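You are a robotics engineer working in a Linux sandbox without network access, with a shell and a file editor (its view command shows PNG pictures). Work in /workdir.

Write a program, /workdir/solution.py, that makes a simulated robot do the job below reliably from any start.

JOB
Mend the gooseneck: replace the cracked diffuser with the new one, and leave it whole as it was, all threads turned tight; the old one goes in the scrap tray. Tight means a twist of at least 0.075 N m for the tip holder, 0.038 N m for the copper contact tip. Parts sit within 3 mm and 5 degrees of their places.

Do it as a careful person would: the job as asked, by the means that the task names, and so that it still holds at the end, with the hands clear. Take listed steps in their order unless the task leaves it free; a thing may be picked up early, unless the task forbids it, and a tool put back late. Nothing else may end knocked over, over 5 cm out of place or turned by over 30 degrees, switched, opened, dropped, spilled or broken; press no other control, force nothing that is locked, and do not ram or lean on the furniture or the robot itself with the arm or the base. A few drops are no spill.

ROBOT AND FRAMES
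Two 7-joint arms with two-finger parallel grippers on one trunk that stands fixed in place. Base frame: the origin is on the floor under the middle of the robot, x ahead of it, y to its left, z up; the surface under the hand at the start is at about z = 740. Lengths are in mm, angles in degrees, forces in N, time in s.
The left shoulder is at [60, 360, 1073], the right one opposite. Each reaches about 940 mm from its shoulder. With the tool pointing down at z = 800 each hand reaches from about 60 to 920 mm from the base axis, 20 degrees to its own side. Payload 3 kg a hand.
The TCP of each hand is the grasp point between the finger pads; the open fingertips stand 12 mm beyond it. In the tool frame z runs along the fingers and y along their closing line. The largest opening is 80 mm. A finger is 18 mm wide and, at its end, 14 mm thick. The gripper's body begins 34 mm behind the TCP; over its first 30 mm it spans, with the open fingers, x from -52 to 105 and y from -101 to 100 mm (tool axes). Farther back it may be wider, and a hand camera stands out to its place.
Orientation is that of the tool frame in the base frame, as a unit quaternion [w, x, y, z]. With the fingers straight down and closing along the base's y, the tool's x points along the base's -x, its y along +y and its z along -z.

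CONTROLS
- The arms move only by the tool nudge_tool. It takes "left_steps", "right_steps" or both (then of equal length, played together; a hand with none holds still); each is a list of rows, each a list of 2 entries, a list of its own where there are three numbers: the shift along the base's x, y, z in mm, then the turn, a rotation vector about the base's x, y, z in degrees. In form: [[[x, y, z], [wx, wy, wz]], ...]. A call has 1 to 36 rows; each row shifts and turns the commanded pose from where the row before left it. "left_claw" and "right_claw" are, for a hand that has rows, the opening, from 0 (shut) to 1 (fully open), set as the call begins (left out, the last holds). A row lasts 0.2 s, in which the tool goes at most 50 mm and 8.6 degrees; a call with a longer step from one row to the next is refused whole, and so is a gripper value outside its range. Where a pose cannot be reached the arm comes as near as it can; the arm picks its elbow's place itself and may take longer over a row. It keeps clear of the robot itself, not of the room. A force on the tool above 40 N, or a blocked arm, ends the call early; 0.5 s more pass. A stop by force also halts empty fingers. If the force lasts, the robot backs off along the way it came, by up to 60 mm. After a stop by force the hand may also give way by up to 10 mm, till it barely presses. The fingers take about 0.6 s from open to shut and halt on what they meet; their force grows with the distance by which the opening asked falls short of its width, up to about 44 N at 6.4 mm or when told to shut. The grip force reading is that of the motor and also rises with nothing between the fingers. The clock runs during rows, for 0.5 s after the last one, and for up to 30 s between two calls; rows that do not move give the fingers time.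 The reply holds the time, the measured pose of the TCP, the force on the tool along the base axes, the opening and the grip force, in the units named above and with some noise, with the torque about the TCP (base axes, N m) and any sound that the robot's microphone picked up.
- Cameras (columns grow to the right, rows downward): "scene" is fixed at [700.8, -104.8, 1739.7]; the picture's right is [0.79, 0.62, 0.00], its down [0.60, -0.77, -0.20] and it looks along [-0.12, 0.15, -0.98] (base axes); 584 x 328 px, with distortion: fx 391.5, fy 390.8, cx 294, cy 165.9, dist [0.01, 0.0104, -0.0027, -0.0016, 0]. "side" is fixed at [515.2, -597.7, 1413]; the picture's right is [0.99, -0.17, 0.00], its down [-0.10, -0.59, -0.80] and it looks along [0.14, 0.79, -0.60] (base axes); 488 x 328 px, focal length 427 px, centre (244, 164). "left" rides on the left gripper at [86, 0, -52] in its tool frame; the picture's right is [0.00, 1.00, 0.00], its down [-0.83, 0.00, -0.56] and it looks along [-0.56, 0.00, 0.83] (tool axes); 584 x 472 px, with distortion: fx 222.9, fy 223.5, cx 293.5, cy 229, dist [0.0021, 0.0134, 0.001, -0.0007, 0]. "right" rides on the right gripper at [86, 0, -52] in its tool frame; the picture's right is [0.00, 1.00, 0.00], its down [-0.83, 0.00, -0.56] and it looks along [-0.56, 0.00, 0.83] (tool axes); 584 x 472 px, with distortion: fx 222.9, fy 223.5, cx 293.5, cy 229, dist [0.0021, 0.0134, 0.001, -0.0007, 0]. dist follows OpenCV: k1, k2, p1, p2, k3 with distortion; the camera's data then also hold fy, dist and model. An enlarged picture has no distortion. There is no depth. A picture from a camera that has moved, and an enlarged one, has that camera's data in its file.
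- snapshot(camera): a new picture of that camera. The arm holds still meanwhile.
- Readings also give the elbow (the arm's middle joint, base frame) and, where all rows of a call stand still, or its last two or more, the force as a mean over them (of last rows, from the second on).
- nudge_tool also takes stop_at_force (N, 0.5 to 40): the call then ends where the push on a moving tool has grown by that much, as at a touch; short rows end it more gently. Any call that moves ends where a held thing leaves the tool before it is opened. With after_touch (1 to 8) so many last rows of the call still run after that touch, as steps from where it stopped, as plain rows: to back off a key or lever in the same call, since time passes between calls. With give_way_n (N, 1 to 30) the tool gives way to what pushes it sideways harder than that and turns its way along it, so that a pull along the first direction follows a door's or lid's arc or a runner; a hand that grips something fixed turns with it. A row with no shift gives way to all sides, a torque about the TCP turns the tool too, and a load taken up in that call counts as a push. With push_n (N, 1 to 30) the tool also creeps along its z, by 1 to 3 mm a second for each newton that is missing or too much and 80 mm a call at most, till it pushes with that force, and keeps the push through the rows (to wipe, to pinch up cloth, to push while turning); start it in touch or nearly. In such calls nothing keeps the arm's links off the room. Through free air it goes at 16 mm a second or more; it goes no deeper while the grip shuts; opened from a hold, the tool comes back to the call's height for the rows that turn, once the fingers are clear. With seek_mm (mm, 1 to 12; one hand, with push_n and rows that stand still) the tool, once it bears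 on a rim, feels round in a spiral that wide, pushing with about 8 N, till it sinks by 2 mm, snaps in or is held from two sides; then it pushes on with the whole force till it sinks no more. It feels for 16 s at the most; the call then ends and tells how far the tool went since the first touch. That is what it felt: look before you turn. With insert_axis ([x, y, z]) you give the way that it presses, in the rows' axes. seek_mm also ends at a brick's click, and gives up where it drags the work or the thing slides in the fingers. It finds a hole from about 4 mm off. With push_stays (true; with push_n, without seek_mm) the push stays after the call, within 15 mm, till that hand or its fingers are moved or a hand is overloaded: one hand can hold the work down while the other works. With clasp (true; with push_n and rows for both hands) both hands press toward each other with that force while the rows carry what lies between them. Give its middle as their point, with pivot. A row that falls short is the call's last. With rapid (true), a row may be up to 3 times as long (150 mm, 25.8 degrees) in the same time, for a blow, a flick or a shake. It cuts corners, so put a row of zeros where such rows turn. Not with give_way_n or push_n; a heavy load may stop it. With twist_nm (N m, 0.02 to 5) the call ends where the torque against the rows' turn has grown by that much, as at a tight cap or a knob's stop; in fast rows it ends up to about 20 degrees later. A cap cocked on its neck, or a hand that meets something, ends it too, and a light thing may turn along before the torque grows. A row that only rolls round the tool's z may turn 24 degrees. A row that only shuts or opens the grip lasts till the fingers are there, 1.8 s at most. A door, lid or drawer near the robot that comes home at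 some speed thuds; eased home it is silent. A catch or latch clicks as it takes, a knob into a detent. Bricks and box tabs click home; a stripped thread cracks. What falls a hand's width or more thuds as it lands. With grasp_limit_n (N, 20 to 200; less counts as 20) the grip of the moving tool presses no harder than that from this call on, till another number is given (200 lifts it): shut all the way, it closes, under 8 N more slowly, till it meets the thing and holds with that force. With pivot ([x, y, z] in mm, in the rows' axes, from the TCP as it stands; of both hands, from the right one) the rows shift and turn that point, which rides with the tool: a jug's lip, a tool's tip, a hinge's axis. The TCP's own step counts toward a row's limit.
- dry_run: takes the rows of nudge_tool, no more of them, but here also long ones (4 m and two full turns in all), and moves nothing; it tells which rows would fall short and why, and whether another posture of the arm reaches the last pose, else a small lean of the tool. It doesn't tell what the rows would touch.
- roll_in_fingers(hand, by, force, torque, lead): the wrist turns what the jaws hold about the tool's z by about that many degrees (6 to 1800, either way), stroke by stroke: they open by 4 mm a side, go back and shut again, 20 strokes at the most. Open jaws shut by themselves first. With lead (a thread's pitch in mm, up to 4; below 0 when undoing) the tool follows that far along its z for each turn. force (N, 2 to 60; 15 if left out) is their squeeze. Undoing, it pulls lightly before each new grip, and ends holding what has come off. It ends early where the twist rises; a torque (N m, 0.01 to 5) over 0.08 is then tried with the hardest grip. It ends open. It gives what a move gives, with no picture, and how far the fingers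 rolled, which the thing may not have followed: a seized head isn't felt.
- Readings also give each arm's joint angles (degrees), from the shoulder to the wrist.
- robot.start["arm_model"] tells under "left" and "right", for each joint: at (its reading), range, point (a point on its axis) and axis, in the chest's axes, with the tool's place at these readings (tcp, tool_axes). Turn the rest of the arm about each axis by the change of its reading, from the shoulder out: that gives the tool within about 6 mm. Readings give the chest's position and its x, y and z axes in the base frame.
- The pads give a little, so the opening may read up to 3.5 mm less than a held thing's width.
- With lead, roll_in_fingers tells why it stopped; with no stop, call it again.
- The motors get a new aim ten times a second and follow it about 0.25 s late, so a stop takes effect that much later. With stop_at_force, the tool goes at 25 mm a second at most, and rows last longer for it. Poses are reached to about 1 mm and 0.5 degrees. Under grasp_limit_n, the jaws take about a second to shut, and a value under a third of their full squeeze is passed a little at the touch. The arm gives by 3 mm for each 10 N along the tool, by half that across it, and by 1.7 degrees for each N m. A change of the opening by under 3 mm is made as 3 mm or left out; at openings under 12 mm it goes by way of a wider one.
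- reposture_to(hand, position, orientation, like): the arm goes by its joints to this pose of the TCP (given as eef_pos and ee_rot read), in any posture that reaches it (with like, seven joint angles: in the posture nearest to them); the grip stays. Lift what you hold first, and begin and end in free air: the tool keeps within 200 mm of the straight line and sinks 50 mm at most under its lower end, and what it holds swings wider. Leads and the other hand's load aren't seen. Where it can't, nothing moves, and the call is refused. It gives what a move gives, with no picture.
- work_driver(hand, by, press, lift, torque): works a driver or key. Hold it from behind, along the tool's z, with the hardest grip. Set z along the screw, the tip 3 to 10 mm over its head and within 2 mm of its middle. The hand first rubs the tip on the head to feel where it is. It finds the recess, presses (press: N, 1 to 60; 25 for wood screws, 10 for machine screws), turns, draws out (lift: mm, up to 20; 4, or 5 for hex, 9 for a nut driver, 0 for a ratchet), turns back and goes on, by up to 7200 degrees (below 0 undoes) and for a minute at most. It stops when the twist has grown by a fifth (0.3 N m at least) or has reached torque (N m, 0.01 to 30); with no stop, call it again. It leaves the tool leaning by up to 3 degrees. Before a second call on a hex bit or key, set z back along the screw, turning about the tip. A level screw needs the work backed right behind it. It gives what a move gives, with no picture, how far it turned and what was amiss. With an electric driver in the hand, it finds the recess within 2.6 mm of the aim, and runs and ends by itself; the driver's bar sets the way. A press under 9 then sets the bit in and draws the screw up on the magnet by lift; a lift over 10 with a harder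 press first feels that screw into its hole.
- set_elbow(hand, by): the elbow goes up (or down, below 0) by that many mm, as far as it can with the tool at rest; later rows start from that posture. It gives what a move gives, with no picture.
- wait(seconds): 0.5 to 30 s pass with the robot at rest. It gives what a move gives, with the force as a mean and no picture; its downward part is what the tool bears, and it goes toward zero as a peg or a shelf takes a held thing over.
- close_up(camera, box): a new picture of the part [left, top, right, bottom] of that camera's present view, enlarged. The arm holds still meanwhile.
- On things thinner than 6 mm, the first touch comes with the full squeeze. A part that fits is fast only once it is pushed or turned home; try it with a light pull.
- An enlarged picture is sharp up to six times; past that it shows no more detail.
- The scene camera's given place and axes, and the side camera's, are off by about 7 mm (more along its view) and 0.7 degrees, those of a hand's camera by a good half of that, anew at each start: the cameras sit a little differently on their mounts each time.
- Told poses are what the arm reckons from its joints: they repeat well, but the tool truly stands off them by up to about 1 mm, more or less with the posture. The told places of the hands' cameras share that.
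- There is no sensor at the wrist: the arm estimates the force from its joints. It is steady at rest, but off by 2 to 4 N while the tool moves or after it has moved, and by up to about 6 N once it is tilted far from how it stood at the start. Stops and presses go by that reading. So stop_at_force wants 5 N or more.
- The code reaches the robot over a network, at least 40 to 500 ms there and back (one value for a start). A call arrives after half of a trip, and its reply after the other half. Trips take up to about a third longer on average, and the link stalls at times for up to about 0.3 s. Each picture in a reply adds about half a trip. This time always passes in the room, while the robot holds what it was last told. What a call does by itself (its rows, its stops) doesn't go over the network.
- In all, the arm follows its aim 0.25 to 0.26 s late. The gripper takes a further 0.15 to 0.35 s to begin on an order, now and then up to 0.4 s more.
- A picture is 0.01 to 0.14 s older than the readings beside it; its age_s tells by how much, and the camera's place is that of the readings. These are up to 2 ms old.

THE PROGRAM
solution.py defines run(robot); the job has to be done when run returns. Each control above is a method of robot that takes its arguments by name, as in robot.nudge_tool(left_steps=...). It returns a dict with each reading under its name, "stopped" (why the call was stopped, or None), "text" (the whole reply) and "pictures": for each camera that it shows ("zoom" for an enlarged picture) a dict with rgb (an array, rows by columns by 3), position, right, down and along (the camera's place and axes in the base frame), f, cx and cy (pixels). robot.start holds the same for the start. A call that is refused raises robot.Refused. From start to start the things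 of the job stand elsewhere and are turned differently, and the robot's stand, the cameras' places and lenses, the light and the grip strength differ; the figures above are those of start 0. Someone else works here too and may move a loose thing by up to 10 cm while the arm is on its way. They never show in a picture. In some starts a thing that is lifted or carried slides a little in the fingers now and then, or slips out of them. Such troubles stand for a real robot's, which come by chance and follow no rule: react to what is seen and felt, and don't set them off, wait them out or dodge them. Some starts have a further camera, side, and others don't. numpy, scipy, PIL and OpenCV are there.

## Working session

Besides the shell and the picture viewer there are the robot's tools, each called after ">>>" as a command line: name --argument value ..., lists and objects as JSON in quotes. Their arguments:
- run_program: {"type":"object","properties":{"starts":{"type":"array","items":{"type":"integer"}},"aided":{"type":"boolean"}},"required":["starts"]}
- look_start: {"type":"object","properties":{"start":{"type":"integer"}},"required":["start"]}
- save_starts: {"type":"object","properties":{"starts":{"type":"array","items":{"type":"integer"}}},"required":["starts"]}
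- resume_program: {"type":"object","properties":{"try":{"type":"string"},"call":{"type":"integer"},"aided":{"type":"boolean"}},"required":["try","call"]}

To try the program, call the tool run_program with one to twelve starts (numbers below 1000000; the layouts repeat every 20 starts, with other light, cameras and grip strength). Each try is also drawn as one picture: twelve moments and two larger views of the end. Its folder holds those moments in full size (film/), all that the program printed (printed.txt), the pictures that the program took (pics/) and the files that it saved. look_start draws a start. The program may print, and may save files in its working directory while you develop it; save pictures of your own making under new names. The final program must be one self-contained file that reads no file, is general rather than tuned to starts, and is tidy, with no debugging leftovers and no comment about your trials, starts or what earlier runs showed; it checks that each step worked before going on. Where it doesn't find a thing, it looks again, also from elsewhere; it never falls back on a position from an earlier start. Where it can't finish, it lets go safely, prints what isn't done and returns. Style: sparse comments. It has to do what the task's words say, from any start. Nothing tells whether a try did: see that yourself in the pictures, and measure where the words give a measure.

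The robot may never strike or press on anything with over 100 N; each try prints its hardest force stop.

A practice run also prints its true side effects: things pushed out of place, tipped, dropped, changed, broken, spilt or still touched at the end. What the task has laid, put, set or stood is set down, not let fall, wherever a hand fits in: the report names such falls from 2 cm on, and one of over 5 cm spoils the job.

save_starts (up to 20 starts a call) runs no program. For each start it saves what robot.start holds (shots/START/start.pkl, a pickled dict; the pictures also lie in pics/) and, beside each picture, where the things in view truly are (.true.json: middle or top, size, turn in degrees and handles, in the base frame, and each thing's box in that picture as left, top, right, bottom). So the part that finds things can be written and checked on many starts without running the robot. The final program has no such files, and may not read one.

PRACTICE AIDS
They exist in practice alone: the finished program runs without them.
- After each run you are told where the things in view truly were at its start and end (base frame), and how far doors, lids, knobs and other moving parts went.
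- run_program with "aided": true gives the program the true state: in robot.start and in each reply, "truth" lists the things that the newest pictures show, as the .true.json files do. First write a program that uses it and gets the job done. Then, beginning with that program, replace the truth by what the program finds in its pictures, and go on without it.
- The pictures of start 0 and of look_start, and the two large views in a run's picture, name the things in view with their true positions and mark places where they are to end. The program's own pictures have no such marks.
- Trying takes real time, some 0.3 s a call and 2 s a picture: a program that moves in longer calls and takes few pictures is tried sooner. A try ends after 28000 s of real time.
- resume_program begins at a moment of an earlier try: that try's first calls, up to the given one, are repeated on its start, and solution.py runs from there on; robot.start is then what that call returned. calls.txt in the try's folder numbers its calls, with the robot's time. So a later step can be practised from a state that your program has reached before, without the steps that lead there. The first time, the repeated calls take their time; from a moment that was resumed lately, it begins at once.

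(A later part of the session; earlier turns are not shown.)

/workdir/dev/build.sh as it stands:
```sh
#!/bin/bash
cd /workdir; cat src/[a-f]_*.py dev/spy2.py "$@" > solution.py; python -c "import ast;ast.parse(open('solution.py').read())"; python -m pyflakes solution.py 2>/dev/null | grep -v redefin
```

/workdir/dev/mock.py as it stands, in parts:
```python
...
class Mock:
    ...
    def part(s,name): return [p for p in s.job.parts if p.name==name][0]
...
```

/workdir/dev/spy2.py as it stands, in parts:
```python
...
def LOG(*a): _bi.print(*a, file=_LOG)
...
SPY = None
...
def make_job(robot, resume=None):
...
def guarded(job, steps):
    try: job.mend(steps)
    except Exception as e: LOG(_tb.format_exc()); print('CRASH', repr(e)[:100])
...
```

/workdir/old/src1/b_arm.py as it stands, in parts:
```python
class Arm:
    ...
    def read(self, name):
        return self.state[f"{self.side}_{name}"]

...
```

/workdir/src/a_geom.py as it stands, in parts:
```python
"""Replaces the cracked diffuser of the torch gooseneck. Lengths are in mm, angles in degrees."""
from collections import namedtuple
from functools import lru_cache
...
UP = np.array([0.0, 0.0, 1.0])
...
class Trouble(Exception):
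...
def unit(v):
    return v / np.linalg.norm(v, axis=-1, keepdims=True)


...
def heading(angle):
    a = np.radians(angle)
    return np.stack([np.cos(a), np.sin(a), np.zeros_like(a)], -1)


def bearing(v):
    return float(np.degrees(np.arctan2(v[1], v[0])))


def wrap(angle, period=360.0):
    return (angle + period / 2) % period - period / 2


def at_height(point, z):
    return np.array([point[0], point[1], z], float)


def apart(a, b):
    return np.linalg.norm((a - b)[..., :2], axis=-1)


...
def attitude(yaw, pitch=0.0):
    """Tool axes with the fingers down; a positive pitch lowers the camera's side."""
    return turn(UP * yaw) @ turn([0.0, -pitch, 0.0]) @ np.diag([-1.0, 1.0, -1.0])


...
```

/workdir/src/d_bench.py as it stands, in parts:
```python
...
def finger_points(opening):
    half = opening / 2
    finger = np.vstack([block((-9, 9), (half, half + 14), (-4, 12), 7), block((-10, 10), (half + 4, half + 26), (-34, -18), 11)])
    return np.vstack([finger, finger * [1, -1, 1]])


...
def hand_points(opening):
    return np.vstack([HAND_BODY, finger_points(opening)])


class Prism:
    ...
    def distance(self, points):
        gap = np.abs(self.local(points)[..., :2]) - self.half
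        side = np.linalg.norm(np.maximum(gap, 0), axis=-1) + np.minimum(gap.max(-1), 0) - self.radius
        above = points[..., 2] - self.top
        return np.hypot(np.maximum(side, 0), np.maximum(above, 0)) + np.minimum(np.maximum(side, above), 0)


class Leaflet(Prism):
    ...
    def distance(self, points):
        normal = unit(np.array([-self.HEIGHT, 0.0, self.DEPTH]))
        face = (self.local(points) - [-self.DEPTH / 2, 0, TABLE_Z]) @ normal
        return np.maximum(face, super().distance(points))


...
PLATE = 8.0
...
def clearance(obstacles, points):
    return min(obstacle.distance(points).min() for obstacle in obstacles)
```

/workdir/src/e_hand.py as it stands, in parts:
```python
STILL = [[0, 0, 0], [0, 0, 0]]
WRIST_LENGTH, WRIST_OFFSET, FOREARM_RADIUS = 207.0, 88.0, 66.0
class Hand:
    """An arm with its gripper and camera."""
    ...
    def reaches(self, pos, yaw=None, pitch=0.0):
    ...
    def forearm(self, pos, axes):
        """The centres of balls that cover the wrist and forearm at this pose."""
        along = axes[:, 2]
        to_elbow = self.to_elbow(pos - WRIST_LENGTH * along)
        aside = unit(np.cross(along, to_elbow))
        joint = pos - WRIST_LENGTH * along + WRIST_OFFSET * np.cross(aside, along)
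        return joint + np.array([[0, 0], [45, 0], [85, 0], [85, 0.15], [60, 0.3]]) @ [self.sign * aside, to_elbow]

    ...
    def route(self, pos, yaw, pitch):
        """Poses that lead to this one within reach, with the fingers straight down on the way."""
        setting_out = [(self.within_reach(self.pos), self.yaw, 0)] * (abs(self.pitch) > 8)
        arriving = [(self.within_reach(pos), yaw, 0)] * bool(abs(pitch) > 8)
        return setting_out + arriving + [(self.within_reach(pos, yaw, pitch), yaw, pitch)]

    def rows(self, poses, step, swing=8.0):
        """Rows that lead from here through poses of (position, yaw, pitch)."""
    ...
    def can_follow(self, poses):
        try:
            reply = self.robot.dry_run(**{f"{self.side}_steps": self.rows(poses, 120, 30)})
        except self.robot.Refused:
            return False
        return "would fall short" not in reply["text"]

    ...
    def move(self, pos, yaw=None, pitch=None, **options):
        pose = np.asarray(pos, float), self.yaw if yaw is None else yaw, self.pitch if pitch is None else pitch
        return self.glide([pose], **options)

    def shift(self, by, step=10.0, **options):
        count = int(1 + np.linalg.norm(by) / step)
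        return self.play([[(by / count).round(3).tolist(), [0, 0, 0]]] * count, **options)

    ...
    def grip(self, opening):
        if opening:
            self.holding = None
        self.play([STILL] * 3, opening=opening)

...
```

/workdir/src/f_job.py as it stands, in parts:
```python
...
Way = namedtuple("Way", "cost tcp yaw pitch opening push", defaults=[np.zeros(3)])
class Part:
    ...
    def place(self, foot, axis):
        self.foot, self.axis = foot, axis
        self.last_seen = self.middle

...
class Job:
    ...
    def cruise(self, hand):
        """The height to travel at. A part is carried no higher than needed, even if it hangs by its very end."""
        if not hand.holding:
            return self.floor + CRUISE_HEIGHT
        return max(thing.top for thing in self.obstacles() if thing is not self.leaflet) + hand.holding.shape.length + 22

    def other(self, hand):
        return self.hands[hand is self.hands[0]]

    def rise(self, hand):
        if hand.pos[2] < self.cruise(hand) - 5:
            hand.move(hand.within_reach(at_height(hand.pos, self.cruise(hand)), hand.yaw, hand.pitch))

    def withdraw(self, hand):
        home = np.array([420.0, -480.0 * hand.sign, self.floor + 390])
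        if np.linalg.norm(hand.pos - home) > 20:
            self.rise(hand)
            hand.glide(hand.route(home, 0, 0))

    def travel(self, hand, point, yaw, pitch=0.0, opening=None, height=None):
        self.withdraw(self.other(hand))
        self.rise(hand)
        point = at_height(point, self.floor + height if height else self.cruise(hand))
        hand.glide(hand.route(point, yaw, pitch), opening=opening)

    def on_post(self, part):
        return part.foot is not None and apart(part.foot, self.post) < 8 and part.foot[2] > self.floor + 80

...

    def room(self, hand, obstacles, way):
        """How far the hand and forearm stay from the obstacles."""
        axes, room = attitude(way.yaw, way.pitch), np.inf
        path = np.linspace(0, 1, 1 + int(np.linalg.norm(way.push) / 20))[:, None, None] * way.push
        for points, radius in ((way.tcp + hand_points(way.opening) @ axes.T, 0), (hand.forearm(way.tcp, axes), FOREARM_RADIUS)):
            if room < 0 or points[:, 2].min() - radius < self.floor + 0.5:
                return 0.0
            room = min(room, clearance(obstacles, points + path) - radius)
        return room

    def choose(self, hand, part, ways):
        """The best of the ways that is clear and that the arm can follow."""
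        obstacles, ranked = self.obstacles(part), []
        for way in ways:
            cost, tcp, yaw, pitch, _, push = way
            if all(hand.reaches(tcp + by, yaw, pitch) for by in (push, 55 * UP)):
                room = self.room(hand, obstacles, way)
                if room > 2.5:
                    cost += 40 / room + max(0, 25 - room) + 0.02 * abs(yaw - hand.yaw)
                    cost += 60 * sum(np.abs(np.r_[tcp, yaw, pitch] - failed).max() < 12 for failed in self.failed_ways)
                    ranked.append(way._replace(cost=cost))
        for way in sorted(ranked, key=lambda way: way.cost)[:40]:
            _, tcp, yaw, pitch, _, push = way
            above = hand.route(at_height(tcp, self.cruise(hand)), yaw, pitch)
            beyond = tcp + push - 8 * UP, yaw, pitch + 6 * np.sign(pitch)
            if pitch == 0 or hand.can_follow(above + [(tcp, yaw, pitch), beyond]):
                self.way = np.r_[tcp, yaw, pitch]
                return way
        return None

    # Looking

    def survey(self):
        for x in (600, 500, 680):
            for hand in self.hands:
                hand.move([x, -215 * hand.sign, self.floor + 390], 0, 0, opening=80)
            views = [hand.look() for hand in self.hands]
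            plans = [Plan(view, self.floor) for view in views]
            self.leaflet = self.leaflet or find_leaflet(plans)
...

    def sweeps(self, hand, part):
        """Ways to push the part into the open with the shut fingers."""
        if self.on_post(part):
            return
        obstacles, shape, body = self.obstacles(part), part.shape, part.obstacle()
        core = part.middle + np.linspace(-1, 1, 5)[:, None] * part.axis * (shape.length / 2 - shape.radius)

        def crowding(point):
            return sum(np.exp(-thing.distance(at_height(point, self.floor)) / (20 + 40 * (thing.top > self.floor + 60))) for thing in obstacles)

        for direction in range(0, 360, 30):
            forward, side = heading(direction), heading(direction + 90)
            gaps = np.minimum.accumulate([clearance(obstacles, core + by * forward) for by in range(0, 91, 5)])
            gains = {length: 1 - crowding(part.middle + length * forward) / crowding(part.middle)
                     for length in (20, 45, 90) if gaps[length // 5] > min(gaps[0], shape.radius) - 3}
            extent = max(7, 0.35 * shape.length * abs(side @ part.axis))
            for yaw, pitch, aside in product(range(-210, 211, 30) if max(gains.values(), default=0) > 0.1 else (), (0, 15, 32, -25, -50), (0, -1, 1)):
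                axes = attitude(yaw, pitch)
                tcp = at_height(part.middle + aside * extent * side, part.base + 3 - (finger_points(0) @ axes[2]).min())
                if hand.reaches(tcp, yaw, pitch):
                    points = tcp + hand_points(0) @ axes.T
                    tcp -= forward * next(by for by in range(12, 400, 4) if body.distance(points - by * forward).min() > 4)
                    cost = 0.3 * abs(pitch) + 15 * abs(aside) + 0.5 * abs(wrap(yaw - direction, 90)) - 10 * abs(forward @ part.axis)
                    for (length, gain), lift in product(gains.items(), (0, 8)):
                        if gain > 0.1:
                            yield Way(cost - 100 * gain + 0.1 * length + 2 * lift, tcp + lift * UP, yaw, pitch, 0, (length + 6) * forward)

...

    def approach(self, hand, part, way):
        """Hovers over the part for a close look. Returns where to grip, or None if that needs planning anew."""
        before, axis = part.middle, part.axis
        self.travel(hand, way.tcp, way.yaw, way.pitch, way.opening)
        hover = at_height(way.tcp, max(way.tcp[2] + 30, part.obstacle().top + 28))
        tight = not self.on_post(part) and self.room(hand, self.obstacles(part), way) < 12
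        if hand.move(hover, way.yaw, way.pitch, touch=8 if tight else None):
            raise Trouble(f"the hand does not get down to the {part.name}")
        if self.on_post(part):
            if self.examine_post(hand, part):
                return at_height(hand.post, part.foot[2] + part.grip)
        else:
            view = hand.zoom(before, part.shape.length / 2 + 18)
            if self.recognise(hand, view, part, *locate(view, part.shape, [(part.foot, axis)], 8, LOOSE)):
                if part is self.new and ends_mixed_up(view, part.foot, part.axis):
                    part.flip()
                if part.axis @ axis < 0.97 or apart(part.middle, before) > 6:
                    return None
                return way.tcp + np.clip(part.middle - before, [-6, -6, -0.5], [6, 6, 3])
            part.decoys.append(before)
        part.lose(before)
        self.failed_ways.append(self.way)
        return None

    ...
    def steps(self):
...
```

```bash
cd /workdir && python - <<'E'
def rep(a,b,n=1):
    global s
    assert s.count(a)==n,(s.count(a),a); s=s.replace(a,b)
def between(a,b,new):
    global s
    i=s.index(a); j=s.index(b,i); s=s[:i]+new+s[j:]
p='src/f_job.py'; s=open(p).read()
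between('''    def choose(self''','''    # Looking''','''    def choose(self, hand, part, ways):
        """The best of the ways that is clear and that the arm can follow."""
        obstacles, ranked = self.obstacles(part), []
        for way in sorted(ways, key=lambda way: way.cost):
            cost, tcp, yaw, pitch, _, push = way
            if len(ranked) > 40 and cost > ranked[0].cost:
                break
            room = self.room(hand, obstacles, way)
            if room > 2.5 and all(hand.reaches(tcp + by, yaw, pitch) for by in (push, 55 * UP)):
                cost += 40 / room + max(0, 25 - room) + 0.02 * abs(yaw - hand.yaw)
                cost += 60 * sum(np.abs(np.r_[tcp, yaw, pitch] - failed).max() < 12 for failed in self.failed_ways)
                insort(ranked, way._replace(cost=cost), key=lambda way: way.cost)
        for way in ranked[:40]:
            _, tcp, yaw, pitch, _, push = way
            above = hand.route(at_height(tcp, self.cruise(hand)), yaw, pitch)
            beyond = tcp + push - 8 * UP, yaw, pitch + 4 * np.sign(pitch)
            if hand.can_follow(above + [(tcp, yaw, pitch), beyond]):
                self.way = np.r_[tcp, yaw, pitch]
                return way
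        return None

''')
between('''    def room(self''','''    def choose(''','''    def room(self, hand, obstacles, way):
        """How far the hand and forearm stay from the obstacles."""
        axes, room = attitude(way.yaw, way.pitch), np.inf
        path = np.linspace(0, 1, 1 + int(np.linalg.norm(way.push) / 20))[:, None, None] * way.push
        body = way.tcp + hand_points(way.opening) @ axes.T + path, 0
        for (points, radius), obstacle in product((body, (hand.forearm(way.tcp, axes) + path, FOREARM_RADIUS)), obstacles):
            room = min(room, obstacle.distance(points).min() - radius)
            if room < 0 or points[..., 2].min() - radius < self.floor + 0.5:
                return 0.0
        return room

''')
between('''    def sweeps(self''','''    def approach(self''','''    def ways_out(self, part):
        """The straight moves that take the part farther into the open, each with its cost."""
        obstacles, shape = self.obstacles(part), part.shape
        core = part.middle + np.linspace(-1, 1, 5)[:, None] * part.axis * (shape.length / 2 - shape.radius)

        def crowding(point):
            ranges = [60 if thing.top > self.floor + 60 else 20 for thing in obstacles]
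            return np.exp(-np.divide([thing.distance(at_height(point, self.floor)) for thing in obstacles], ranges)).sum()

        for forward in heading(np.arange(0, 360, 22.5)):
            gaps = np.minimum.accumulate([clearance(obstacles, core + by * forward) for by in range(0, 91, 5)])
            for length in (25, 50, 90):
                gain = 1 - crowding(part.middle + length * forward) / crowding(part.middle)
                if gain > 0.1 and gaps[length // 5] > min(gaps[0], shape.radius) - 3:
                    yield 0.1 * length - 100 * gain, length * forward

    def sweeps(self, hand, part):
        """Ways to bring the part into the open: dragged between the fingers, or pushed from behind with them shut."""
        shape, body = part.shape, part.obstacle()
        pushes = [] if self.on_post(part) else list(self.ways_out(part))
        for yaw, pitch in product(range(-210, 211, 15), (0, 15, 32, -25, -40, -52)):
            axes = attitude(yaw, pitch)
            middle = at_height(part.middle, part.base + 2.6 - (finger_points(0) @ axes[2]).min())
            if not hand.reaches(middle, yaw, pitch):
                continue
            skew = abs(part.axis @ axes[:, 1])
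            opening = round(shape.length * skew + 2 * shape.radius * np.sqrt(max(0, 1 - skew ** 2)) + 9)
            for (cost, push), aside in product(pushes, (0, -1, 1)):
                cost += 0.3 * abs(pitch) + 15 * abs(aside)
                tcp = middle + 7 * aside * heading(yaw)
                if opening < 70 and body.distance(tcp + hand_points(opening) @ axes.T).min() > 2:
                    yield Way(cost, tcp, yaw, pitch, opening, push)
                if yaw % 30 == 0:
                    forward, side = unit(push), unit(np.cross(UP, push))
                    tcp = middle + aside * side * max(7, 0.35 * shape.length * abs(side @ part.axis))
                    points = tcp + hand_points(0) @ axes.T
                    tcp -= forward * next(by for by in range(16, 400, 4) if body.distance(points - by * forward).min() > 4)
                    cost += 25 + 0.5 * abs(wrap(yaw - bearing(push), 90)) - 10 * abs(forward @ part.axis)
                    for lift in (0, PLATE):
                        yield Way(cost + 2 * lift, tcp + lift * UP, yaw, pitch, 0, push + 6 * forward)

    def sweep(self, hand, part, way):
        self.travel(hand, way.tcp, way.yaw, way.pitch, way.opening)
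        if hand.move(way.tcp, way.yaw, way.pitch, touch=8):
            raise Trouble(f"the fingers do not get down beside the {part.name}")
        hand.grip(0)
        hand.shift(way.push + 2 * UP, 5, touch=8)
        part.place(part.foot + at_height(hand.pos - way.tcp, 0), part.axis)
        part.misses = 0
        if way.opening:
            hand.grip(way.opening)
        else:
            hand.shift(-5 * unit(way.push))
        self.rise(hand)

''')
open(p,'w').write(s)
p='src/a_geom.py'; s=open(p).read()
rep('from collections','from bisect import insort\nfrom collections'); open(p,'w').write(s)
E
python --version; time (timeout 560 python dev/t_reach.py 0 100 > /tmp/a.txt 2>&1 & timeout 560 python dev/t_reach.py 100 200 > /tmp/b.txt 2>&1; wait); cat /tmp/a.txt /tmp/b.txt
```

```text
Python 3.13.15
5 [710. -60.] new diffuser [61. 21.  9.] -20
6 [660. -10.] tip holder [30. 17. 15.] -149
7 [ 710. -110.] new diffuser [57. 24. 12.] stand
15 [ 660. -160.] new diffuser [ -3. -22.  20.] stand
38 [710. -10.] nozzle [78. 44. 13.] 135
40 [710.  40.] new diffuser [44. 19. 17.] -14
41 [710. -60.] tip holder [118.   4.   7.] 139
45 [710. -10.] new diffuser [-27.  13.  17.] -69
61 [ 710. -110.] new diffuser [56. 34.  9.] -9
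74 [660. -60.] nozzle [128.  47.  13.] 82
76 [710. -10.] new diffuser [-23.  11.  20.] stand
84 [ 710. -160.] new diffuser [174.  15.  12.] stand
{'grasps': 64, 'sweeps': 24, 'stuck': 12}
109 [ 710. -110.] new diffuser [36. 29. 17.] -178
131 [710. -60.] new diffuser [39. 34. 17.] 141
171 [710. -10.] nozzle [103.   8.  13.] 166
182 [710. -60.] tip holder [77. 51.  7.] 11
{'sweeps': 43, 'grasps': 53, 'stuck': 4}
real	1m26.381s
user	2m27.094s
sys	0m0.738s
```

```bash
cd /workdir && python - <<'E'
p='src/f_job.py'; s=open(p).read()
a='''        for way in ranked[:40]:
'''
assert a in s; s=s.replace(a,a+'''            self.withdraw(self.other(hand))
'''); open(p,'w').write(s)
E
cat > dev/drop.py <<'E'
import random as _rnd
_play = Hand.play
def _dropping(hand, rows, opening=None, touch=None):
    job, part = SPY.job, hand.holding
    if part and touch is None and opening is None and len(rows) > 3 and hand.pos[2] > job.floor + 50 and DROPS[part.name] < 1 + (part is not job.nozzle) and sum(DROPS.values()) < 4:
        k = RNG.randrange(1, len(rows) - 1); at = hand.pos + np.sum([r[0] for r in rows[:k]], 0)
        free = apart(at, job.post) > 15 or at[2] - part.grip > job.floor + (182 if part is job.nozzle else 148)
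        if free and RNG.random() < (PNEAR if apart(at, job.post) < 70 else PFAR):
            DROPS[part.name] += 1; _play(hand, rows[:k]); hand.holding = None; LOG('@@ DROP', part.name, hand.pos - at_height(job.post, job.floor))
            _play(hand, rows[k:k + 2], opening=hand.width + 6); hand.holding = part
            return _play(hand, [STILL] * 3, opening=0)
    return _play(hand, rows, opening, touch)
Hand.play = _dropping
PNEAR, PFAR = 0.5, 0.08
def run(robot):
    global RNG, DROPS
    RNG = _rnd.Random(int(robot.start['pictures']['left']['rgb'].sum())); job = make_job(robot); DROPS = {p.name: 0 for p in job.parts}; guarded(job, job.steps())
E
sed -i 's/^def print(\*a): .*/def print(*a): LOG("!!!", *a); ("slipped" in str(a[0])) or _bi.print(f"[{SPY.n}]", *a)/' dev/spy2.py
dev/build.sh dev/drop.py; (timeout 560 python dev/mock.py 0 6 0.25 > /tmp/a.txt 2>&1 & timeout 560 python dev/mock.py 6 9 0.25 real > /tmp/b.txt 2>&1; wait); cat /tmp/a.txt /tmp/b.txt | tail -20 | cut -c1-200
```

```text
0 OK 185 drops 0 sweeps 0 [] 
1 OK 309 drops 4 sweeps 0 [] 
2 OK 345 drops 4 sweeps 0 [] 
3 FAIL 1052 drops 4 sweeps 0 ['Not done: push the nozzle home; see that the cracked diffuser is still in the tray.', 'no hand can get at the nozzle', 'the new diffuser is not to be had straight in the
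4 OK 290 drops 4 sweeps 0 [] 
6 FAIL 2558 drops 4 sweeps 0 ['Not done: screw the tip holder tight; tighten the contact tip; push the nozzle home; see that the cracked diffuser is still in the tray.', 'the tip holder is not to be h
7 FAIL 180 drops 4 sweeps 0 ['Not done: screw the tip holder tight; tighten the contact tip; push the nozzle home; see that the cracked diffuser is still in the tray.', 'no hand can get at the tip hol
8 OK 331 drops 4 sweeps 0 [] 
```

```bash
cd /workdir && wc -l src/*.py dev/*.py && cat src/a_geom.py src/b_sight.py
```

```text
    72 src/a_geom.py
   229 src/b_sight.py
    65 src/c_plan.py
    83 src/d_bench.py
   170 src/e_hand.py
   751 src/f_job.py
    62 dev/base.py
    86 dev/collect.py
    17 dev/drop.py
    15 dev/e1.py
    29 dev/e10.py
    20 dev/e2.py
    14 dev/e3.py
    13 dev/e4.py
    31 dev/e5.py
    28 dev/e6.py
    16 dev/e7.py
    14 dev/e8.py
    16 dev/e9.py
    13 dev/lib.py
   118 dev/mock.py
    11 dev/mont.py
    23 dev/recstat.py
    11 dev/show.py
    26 dev/spy.py
    98 dev/spy2.py
    18 dev/t_arm.py
    18 dev/t_cal.py
    13 dev/t_fk.py
    33 dev/t_ins.py
    15 dev/t_ov.py
    22 dev/t_plan.py
     7 dev/t_plan2.py
    30 dev/t_reach.py
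    14 dev/t_reach2.py
    66 dev/t_shape.py
     8 dev/t_top.py
    17 dev/util.py
     9 dev/v1.py
    21 dev/x1.py
    29 dev/x2.py
     6 dev/x3.py
  2357 total
"""Replaces the cracked diffuser of the torch gooseneck. Lengths are in mm, angles in degrees."""
from bisect import insort
from collections import namedtuple
from functools import lru_cache
from itertools import product

import cv2
import numpy as np
from scipy import ndimage
from scipy.optimize import least_squares
from scipy.spatial.transform import Rotation

UP = np.array([0.0, 0.0, 1.0])
LEVEL = np.eye(3)[:2]
TABLE_Z = 740.0


class Trouble(Exception):
    pass


class Lost(Trouble):
    pass


class Stuck(Trouble):
    pass


def unit(v):
    return v / np.linalg.norm(v, axis=-1, keepdims=True)


def turn(rotvec):
    return Rotation.from_rotvec(rotvec, degrees=True).as_matrix()


def heading(angle):
    a = np.radians(angle)
    return np.stack([np.cos(a), np.sin(a), np.zeros_like(a)], -1)


def bearing(v):
    return float(np.degrees(np.arctan2(v[1], v[0])))


def wrap(angle, period=360.0):
    return (angle + period / 2) % period - period / 2


def at_height(point, z):
    return np.array([point[0], point[1], z], float)


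def apart(a, b):
    return np.linalg.norm((a - b)[..., :2], axis=-1)


def across(axis):
    first = unit(np.cross(axis, [1.0, 0, 0] if abs(axis[0]) < 0.7 else [0, 1.0, 0]))
    return first, np.cross(axis, first)


@lru_cache(4096)
def attitude(yaw, pitch=0.0):
    """Tool axes with the fingers down; a positive pitch lowers the camera's side."""
    return turn(UP * yaw) @ turn([0.0, -pitch, 0.0]) @ np.diag([-1.0, 1.0, -1.0])


def righting_pitch(axis):
    """The pitch that stands a held part upright, from its axis in the tool frame."""
    return float(np.degrees(np.arctan2(-axis[0], -axis[2])))


TONES = np.array([[1 / 3, 2, 0], [1 / 3, -2, 2], [1 / 3, 0, -2]], np.float32)


def tones_of(rgb):
    """Brightness, red over green and green over blue, all as logarithms."""
    return np.log(rgb.astype(np.float32) + 16) @ TONES


class View:
    """An undistorted picture with its camera; mount corrects the camera's told place."""

    def __init__(self, picture, mount=None):
        self.rgb, self.f = picture["rgb"], picture["f"]
        self.centre = np.array([picture["cx"], picture["cy"]])
        if picture.get("dist") is not None:
            lens = np.array([[self.f, 0, picture["cx"]], [0, self.f, picture["cy"]], [0, 0, 1]])
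            told = lens.copy()
            told[1, 1] = picture.get("fy", self.f)
            maps = cv2.initUndistortRectifyMap(told, np.array(picture["dist"]), None, lens,
                                               self.rgb.shape[1::-1], cv2.CV_32FC1)
            self.rgb = cv2.remap(self.rgb, *maps, cv2.INTER_LINEAR, borderMode=cv2.BORDER_REPLICATE)
        self.size = np.array(self.rgb.shape[1::-1])
        self.told = np.array(picture["position"], float), np.column_stack([picture[k] for k in ("right", "down", "along")])
        self.remount(np.zeros(6) if mount is None else mount)
        self.tones = tones_of(self.rgb)

    def remount(self, mount):
        pos, axes = self.told
        self.eye, self.axes = pos + axes @ mount[:3], axes @ turn(mount[3:])
        return self

    def depth(self, points):
        return (points - self.eye) @ self.axes[:, 2]

    def project(self, points):
        local = (points - self.eye) @ self.axes
        return local[..., :2] / np.maximum(local[..., 2:], 1) * self.f + self.centre

    def shows(self, pixels, margin=0):
        return np.all((pixels >= margin) & (pixels <= self.size - 1 - margin), -1)

    def ray(self, pixels):
        flat = (np.asarray(pixels, float) - self.centre) / self.f
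        return np.concatenate([flat, np.ones_like(flat[..., :1])], -1) @ self.axes.T

    def on_level(self, pixels, z):
        ray = self.ray(pixels)
        return self.eye + ray * (z - self.eye[2]) / np.minimum(ray[..., 2:], -1e-3)


def sample(image, pixels):
    flat = pixels.reshape(-1, pixels.shape[-2], 2).astype(np.float32)
    values = cv2.remap(image, flat, None, cv2.INTER_LINEAR, borderMode=cv2.BORDER_REPLICATE)
    return values.reshape(pixels.shape[:-1] + image.shape[2:])


class Shape:
    """A turned part: its outline and the rings that show as edges, each as (radius, height)."""

    def __init__(self, outline, rings, bore=0.0, facets=(0, 0)):
        self.outline, self.rings, self.bore, self.facets = np.array(outline, float), rings, bore, facets
        self.radius, self.length = self.outline.max(0)

    def radius_at(self, height):
        return np.interp(height, self.outline[:, 1], self.outline[:, 0], left=0, right=0)

    def contour(self, foot, axis, eye, step=1.0):
        """The visible edge points and their tangents."""
        frame = np.array([*across(axis), axis])
        eye = frame @ (eye - foot)
        points, tangents = [], []
        for radius, height in self.rings:
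            angles = np.linspace(0, 360, max(12, int(2 * np.pi * radius / step)), endpoint=False)
            points.append(radius * heading(angles) + height * UP)
            tangents.append(heading(angles + 90))
        for (r0, h0), (r1, h1) in zip(self.outline, self.outline[1:]):
            if h1 - h0 < 1.5 or self.facets[0] < (h0 + h1) / 2 < self.facets[1]:
                continue
            slope = (r1 - r0) / (h1 - h0)
            graze = (r0 + slope * (eye[2] - h0)) / max(np.hypot(*eye[:2]), 1e-6)
            heights = np.arange(h0 + step / 2, h1, step)[:, None]
            for side in (-1, 1) if abs(graze) < 1 else ():
                out = heading(bearing(eye) + side * np.degrees(np.arccos(graze)))
                points.append((r0 + slope * (heights - h0)) * out + heights * UP)
                tangents.append(np.tile(unit(slope * out + UP), (len(heights), 1)))
        points, tangents = np.vstack(points), np.vstack(tangents)
        path = points[:, None] + unit(eye - points)[:, None] * np.geomspace(0.3, 90, 28)[:, None]
        spread = np.hypot(path[..., 0], path[..., 1])
        seen = ~np.any((spread < self.radius_at(path[..., 2]) - 0.06) & (spread > self.bore + 0.06), 1)
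        return foot + points[seen] @ frame, tangents[seen] @ frame


def image_normals(view, points, tangents):
    pixels = view.project(points)
    along = unit(view.project(points + 0.05 * tangents) - pixels)
    return pixels, along[:, ::-1] * [1, -1]


class EdgeMaps:
    """Edge strength by direction at half size, to slide contours over a picture."""
    BINS = 12

    def __init__(self, view):
        self.view = view
        tones = cv2.GaussianBlur(cv2.resize(view.tones, None, fx=0.5, fy=0.5, interpolation=cv2.INTER_AREA), (0, 0), 0.9)
        dx, dy = (cv2.Sobel(tones, -1, a, 1 - a, scale=0.125) for a in (1, 0))
        angles = np.pi * np.arange(self.BINS) / self.BINS
        slopes = np.array([np.linalg.norm(dx * np.float32(np.cos(a)) + dy * np.float32(np.sin(a)), axis=2) for a in angles])
        pure = np.maximum(slopes - 1.5 * np.roll(slopes, self.BINS // 2, 0), 0)
        self.maps = [cv2.GaussianBlur(m / (m + 0.03), (0, 0), 1.0) for m in pure]

    def slide(self, pixels, normals, reach):
        """The best score and the shift in pixels, within reach, that gives it."""
        half = int(min(reach, self.view.size.max() * 0.6) / 2) + 1
        total = np.zeros((2 * half + 1,) * 2, np.float32)
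        bins = np.round(np.arctan2(normals[:, 1], normals[:, 0]) / np.pi * self.BINS).astype(int) % self.BINS
        for (x, y), k in zip(np.round((pixels - 0.5) / 2).astype(int) - half, bins):
            part = self.maps[k][max(y, 0):max(y + 2 * half + 1, 0), max(x, 0):max(x + 2 * half + 1, 0)]
            total[max(-y, 0):max(-y, 0) + part.shape[0], max(-x, 0):max(-x, 0) + part.shape[1]] += part
        _, best, _, at = cv2.minMaxLoc(total)
        return best / len(pixels), 2.0 * (np.array(at) - half)


def edges_along(image, pixels, normals, reach):
    """The clarity of the edges within reach along each normal, in half pixels, and their exact distances."""
    steps = np.arange(-reach - 1.5, reach + 1.6, 0.5)
    lines = pixels[:, None] + normals[:, None] * steps[:, None]
    sideways = normals[:, None, ::-1] * [1.5, -1.5]
    profile = sum(sample(image, lines + k * sideways) for k in (-1, 0, 1)) / 3
    profile = profile / (profile.mean(1, keepdims=True) + 16) @ TONES
    strength = np.linalg.norm(profile[:, 4:] - profile[:, :-4], axis=2) / 2
    before, here, after = strength[:, :-2], strength[:, 1:-1], strength[:, 2:]
    clarity = np.where((here > before) & (here >= after), here ** 2 / (here ** 2 + 0.022 ** 2), 0)
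    fine = 0.25 * (after - before) / np.maximum(2 * here - before - after, 1e-6)
    return clarity, steps[3:-3] + np.clip(fine, -0.25, 0.25)


def consensus(slopes, clarity, gaps, amounts, reach, count=1200):
    """The change of pose, out of many drawn from a few edges each, that puts most of the contour on edges."""
    odds = (clarity ** 3 * np.exp(-2 * (gaps / reach) ** 2)).ravel() + 1e-9
    drawn = np.random.default_rng(0).choice(odds.size, (count, len(amounts) + 1), p=odds / odds.sum())
    rows = slopes[drawn // gaps.shape[1]]
    wanted = np.einsum("hkd,hk->hd", rows, gaps.ravel()[drawn]) - amounts
    changes = np.linalg.solve(rows.transpose(0, 2, 1) @ rows + np.eye(len(amounts)), wanted[..., None])[..., 0]
    changes[0] = 0
    table = np.pad(ndimage.grey_dilation(clarity, structure=-0.03 * np.arange(-6.0, 7)[None] ** 2), ((0, 0), (1, 1)))
    cells = np.clip(np.round((changes @ slopes.T + reach) * 2).astype(int) + 1, 0, table.shape[1] - 1)
    scores = table[np.arange(len(table)), cells].mean(1) - 0.005 * ((amounts + changes) ** 2).sum(1)
    return changes[np.argmax(scores)]


def refine(view, shape, foot, axis, freedoms, hidden=None, reaches=(16, 9, 4)):
    """Fits a shape's contour to the picture.

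    Each freedom is a shift in mm and a turn in degrees about the middle, as large as is likely.
    Returns the foot, the axis and the share of the contour that lies on an edge.
    """
    image = cv2.GaussianBlur(view.rgb.astype(np.float32), (0, 0), 0.9)
    shifts, turns = np.array(freedoms, float).transpose(1, 0, 2)
    start, start_axis = foot + axis * shape.length / 2, axis
    middle, amounts, share = start, np.zeros(len(shifts)), 0.0
    for reach in reaches:
        points, tangents = shape.contour(foot, axis, view.eye, max(0.4, 4 * view.depth(start) / view.f))
        keep = view.shows(view.project(points), 4) & (True if hidden is None else ~hidden(points))
        if keep.sum() < max(12, 0.3 * len(keep)):
            return foot, axis, 0.0
        points = points[keep]
        pixels, normals = image_normals(view, points, tangents[keep])
        clarity, gaps = edges_along(image, pixels, normals, reach)
        motions = shifts[:, None] + np.cross(np.radians(turns)[:, None], points - middle)
        slopes = ((view.project(points + 0.01 * motions) - pixels) * normals).sum(-1).T / 0.01
        change = consensus(slopes, clarity, gaps, amounts, reach)
        for _ in range(6):
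            votes = clarity * np.exp(-0.5 * ((gaps - (slopes @ change)[:, None]) / 1.5) ** 2)
            best = np.arange(len(votes)), votes.argmax(1)
            weighted = slopes.T * votes[best] * 0.3
            change = np.linalg.solve(weighted @ slopes + np.eye(len(amounts)), weighted @ gaps[best] - amounts)
        amounts += change
        middle, axis = start + amounts @ shifts, turn(amounts @ turns) @ start_axis
        foot, share = middle - axis * shape.length / 2, float(votes[best].mean())
    return foot, axis, share


def locate(view, shape, guesses, reach, freedoms, hidden=None, level=True, tries=3, possible=None):
    """Slides each guessed foot and axis by up to reach mm, on its level or across the view, and refines the best."""
    edges, found = EdgeMaps(view), []
    for foot, axis in guesses:
        middle = foot + axis * shape.length / 2
        scale = view.f / view.depth(middle)
        points, tangents = shape.contour(foot, axis, view.eye, max(0.7, 7 / scale))
        keep = slice(None) if hidden is None else ~hidden(points)
        score, shift = edges.slide(*image_normals(view, points[keep], tangents[keep]), reach * scale)
        pixel = view.project(middle) + shift
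        moved = view.on_level(pixel, middle[2]) if level else view.eye + view.ray(pixel) * view.depth(middle)
        found.append((score, foot + moved - middle, axis))
    found.sort(key=lambda entry: -entry[0] + (possible is not None and not possible(*entry[1:])))
    fits = [refine(view, shape, foot, axis, freedoms, hidden) for _, foot, axis in found[:tries]]
    return max(fits, key=lambda fit: fit[2])


def slides(directions, size):
    return [(size * np.asarray(d, float), np.zeros(3)) for d in directions]


def swings(directions, size):
    return [(np.zeros(3), size * np.asarray(d, float)) for d in directions]


DIFFUSER = Shape([(8.9, 0), (9.38, 0.5), (9.38, 22.98), (8.9, 23.5)],
                 [(9.38, 0.5), (9.38, 22.98), (6.31, 23.5), (6.31, 0.5), (6.83, 0)], bore=6.31)
HOLDER = Shape([(8.85, 0), (8.95, 2.5), (7.5, 2.51), (7.5, 18), (5.03, 18.01), (4.9, 33), (2.75, 41)],
               [(8.85, 0.3), (8.95, 2.5), (5, 18.05), (2.77, 41), (0.66, 41.05)], facets=(2.5, 18))
NOZZLE = Shape([(12.88, 0), (12.82, 62), (10.42, 84)], [(12.8, 0.1), (11.34, 76), (10.43, 84), (7.85, 84)], 7.85)
TIP_FACE = Shape([(2.77, -0.1), (2.77, 0)], [(2.77, 0), (0.66, 0.05)])
NOZZLE_MOUTH = Shape([(2.77, -0.1), (2.77, 0)], [(10.43, 0.5), (7.85, 0.5), (2.77, 0), (0.66, 0.05)])
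BORE, CHAMFER = (Shape([(radius, -0.1), (radius, 0)], [(radius, 0)]) for radius in (6.31, 6.83))


def ends_mixed_up(view, foot, axis):
    """Whether a diffuser's fit is the wrong way round: the true foot has a chamfer in the bore."""
    middle = foot + axis * DIFFUSER.length / 2
    ray = unit(view.eye - middle)
    out = axis * np.sign(axis @ ray)
    freedoms = slides(across(ray), 0.3) + slides([ray], 1)
    face, _, bore = refine(view, BORE, middle + out * DIFFUSER.length / 2, out, freedoms, reaches=(6, 3))
    chamfer = refine(view, CHAMFER, face + 0.5 * out, out, slides(across(ray), 0.02), reaches=(3,))[2]
    return out @ ray > 0.45 and bore > 0.7 and (chamfer > 0.55) == (axis @ ray > 0)
```

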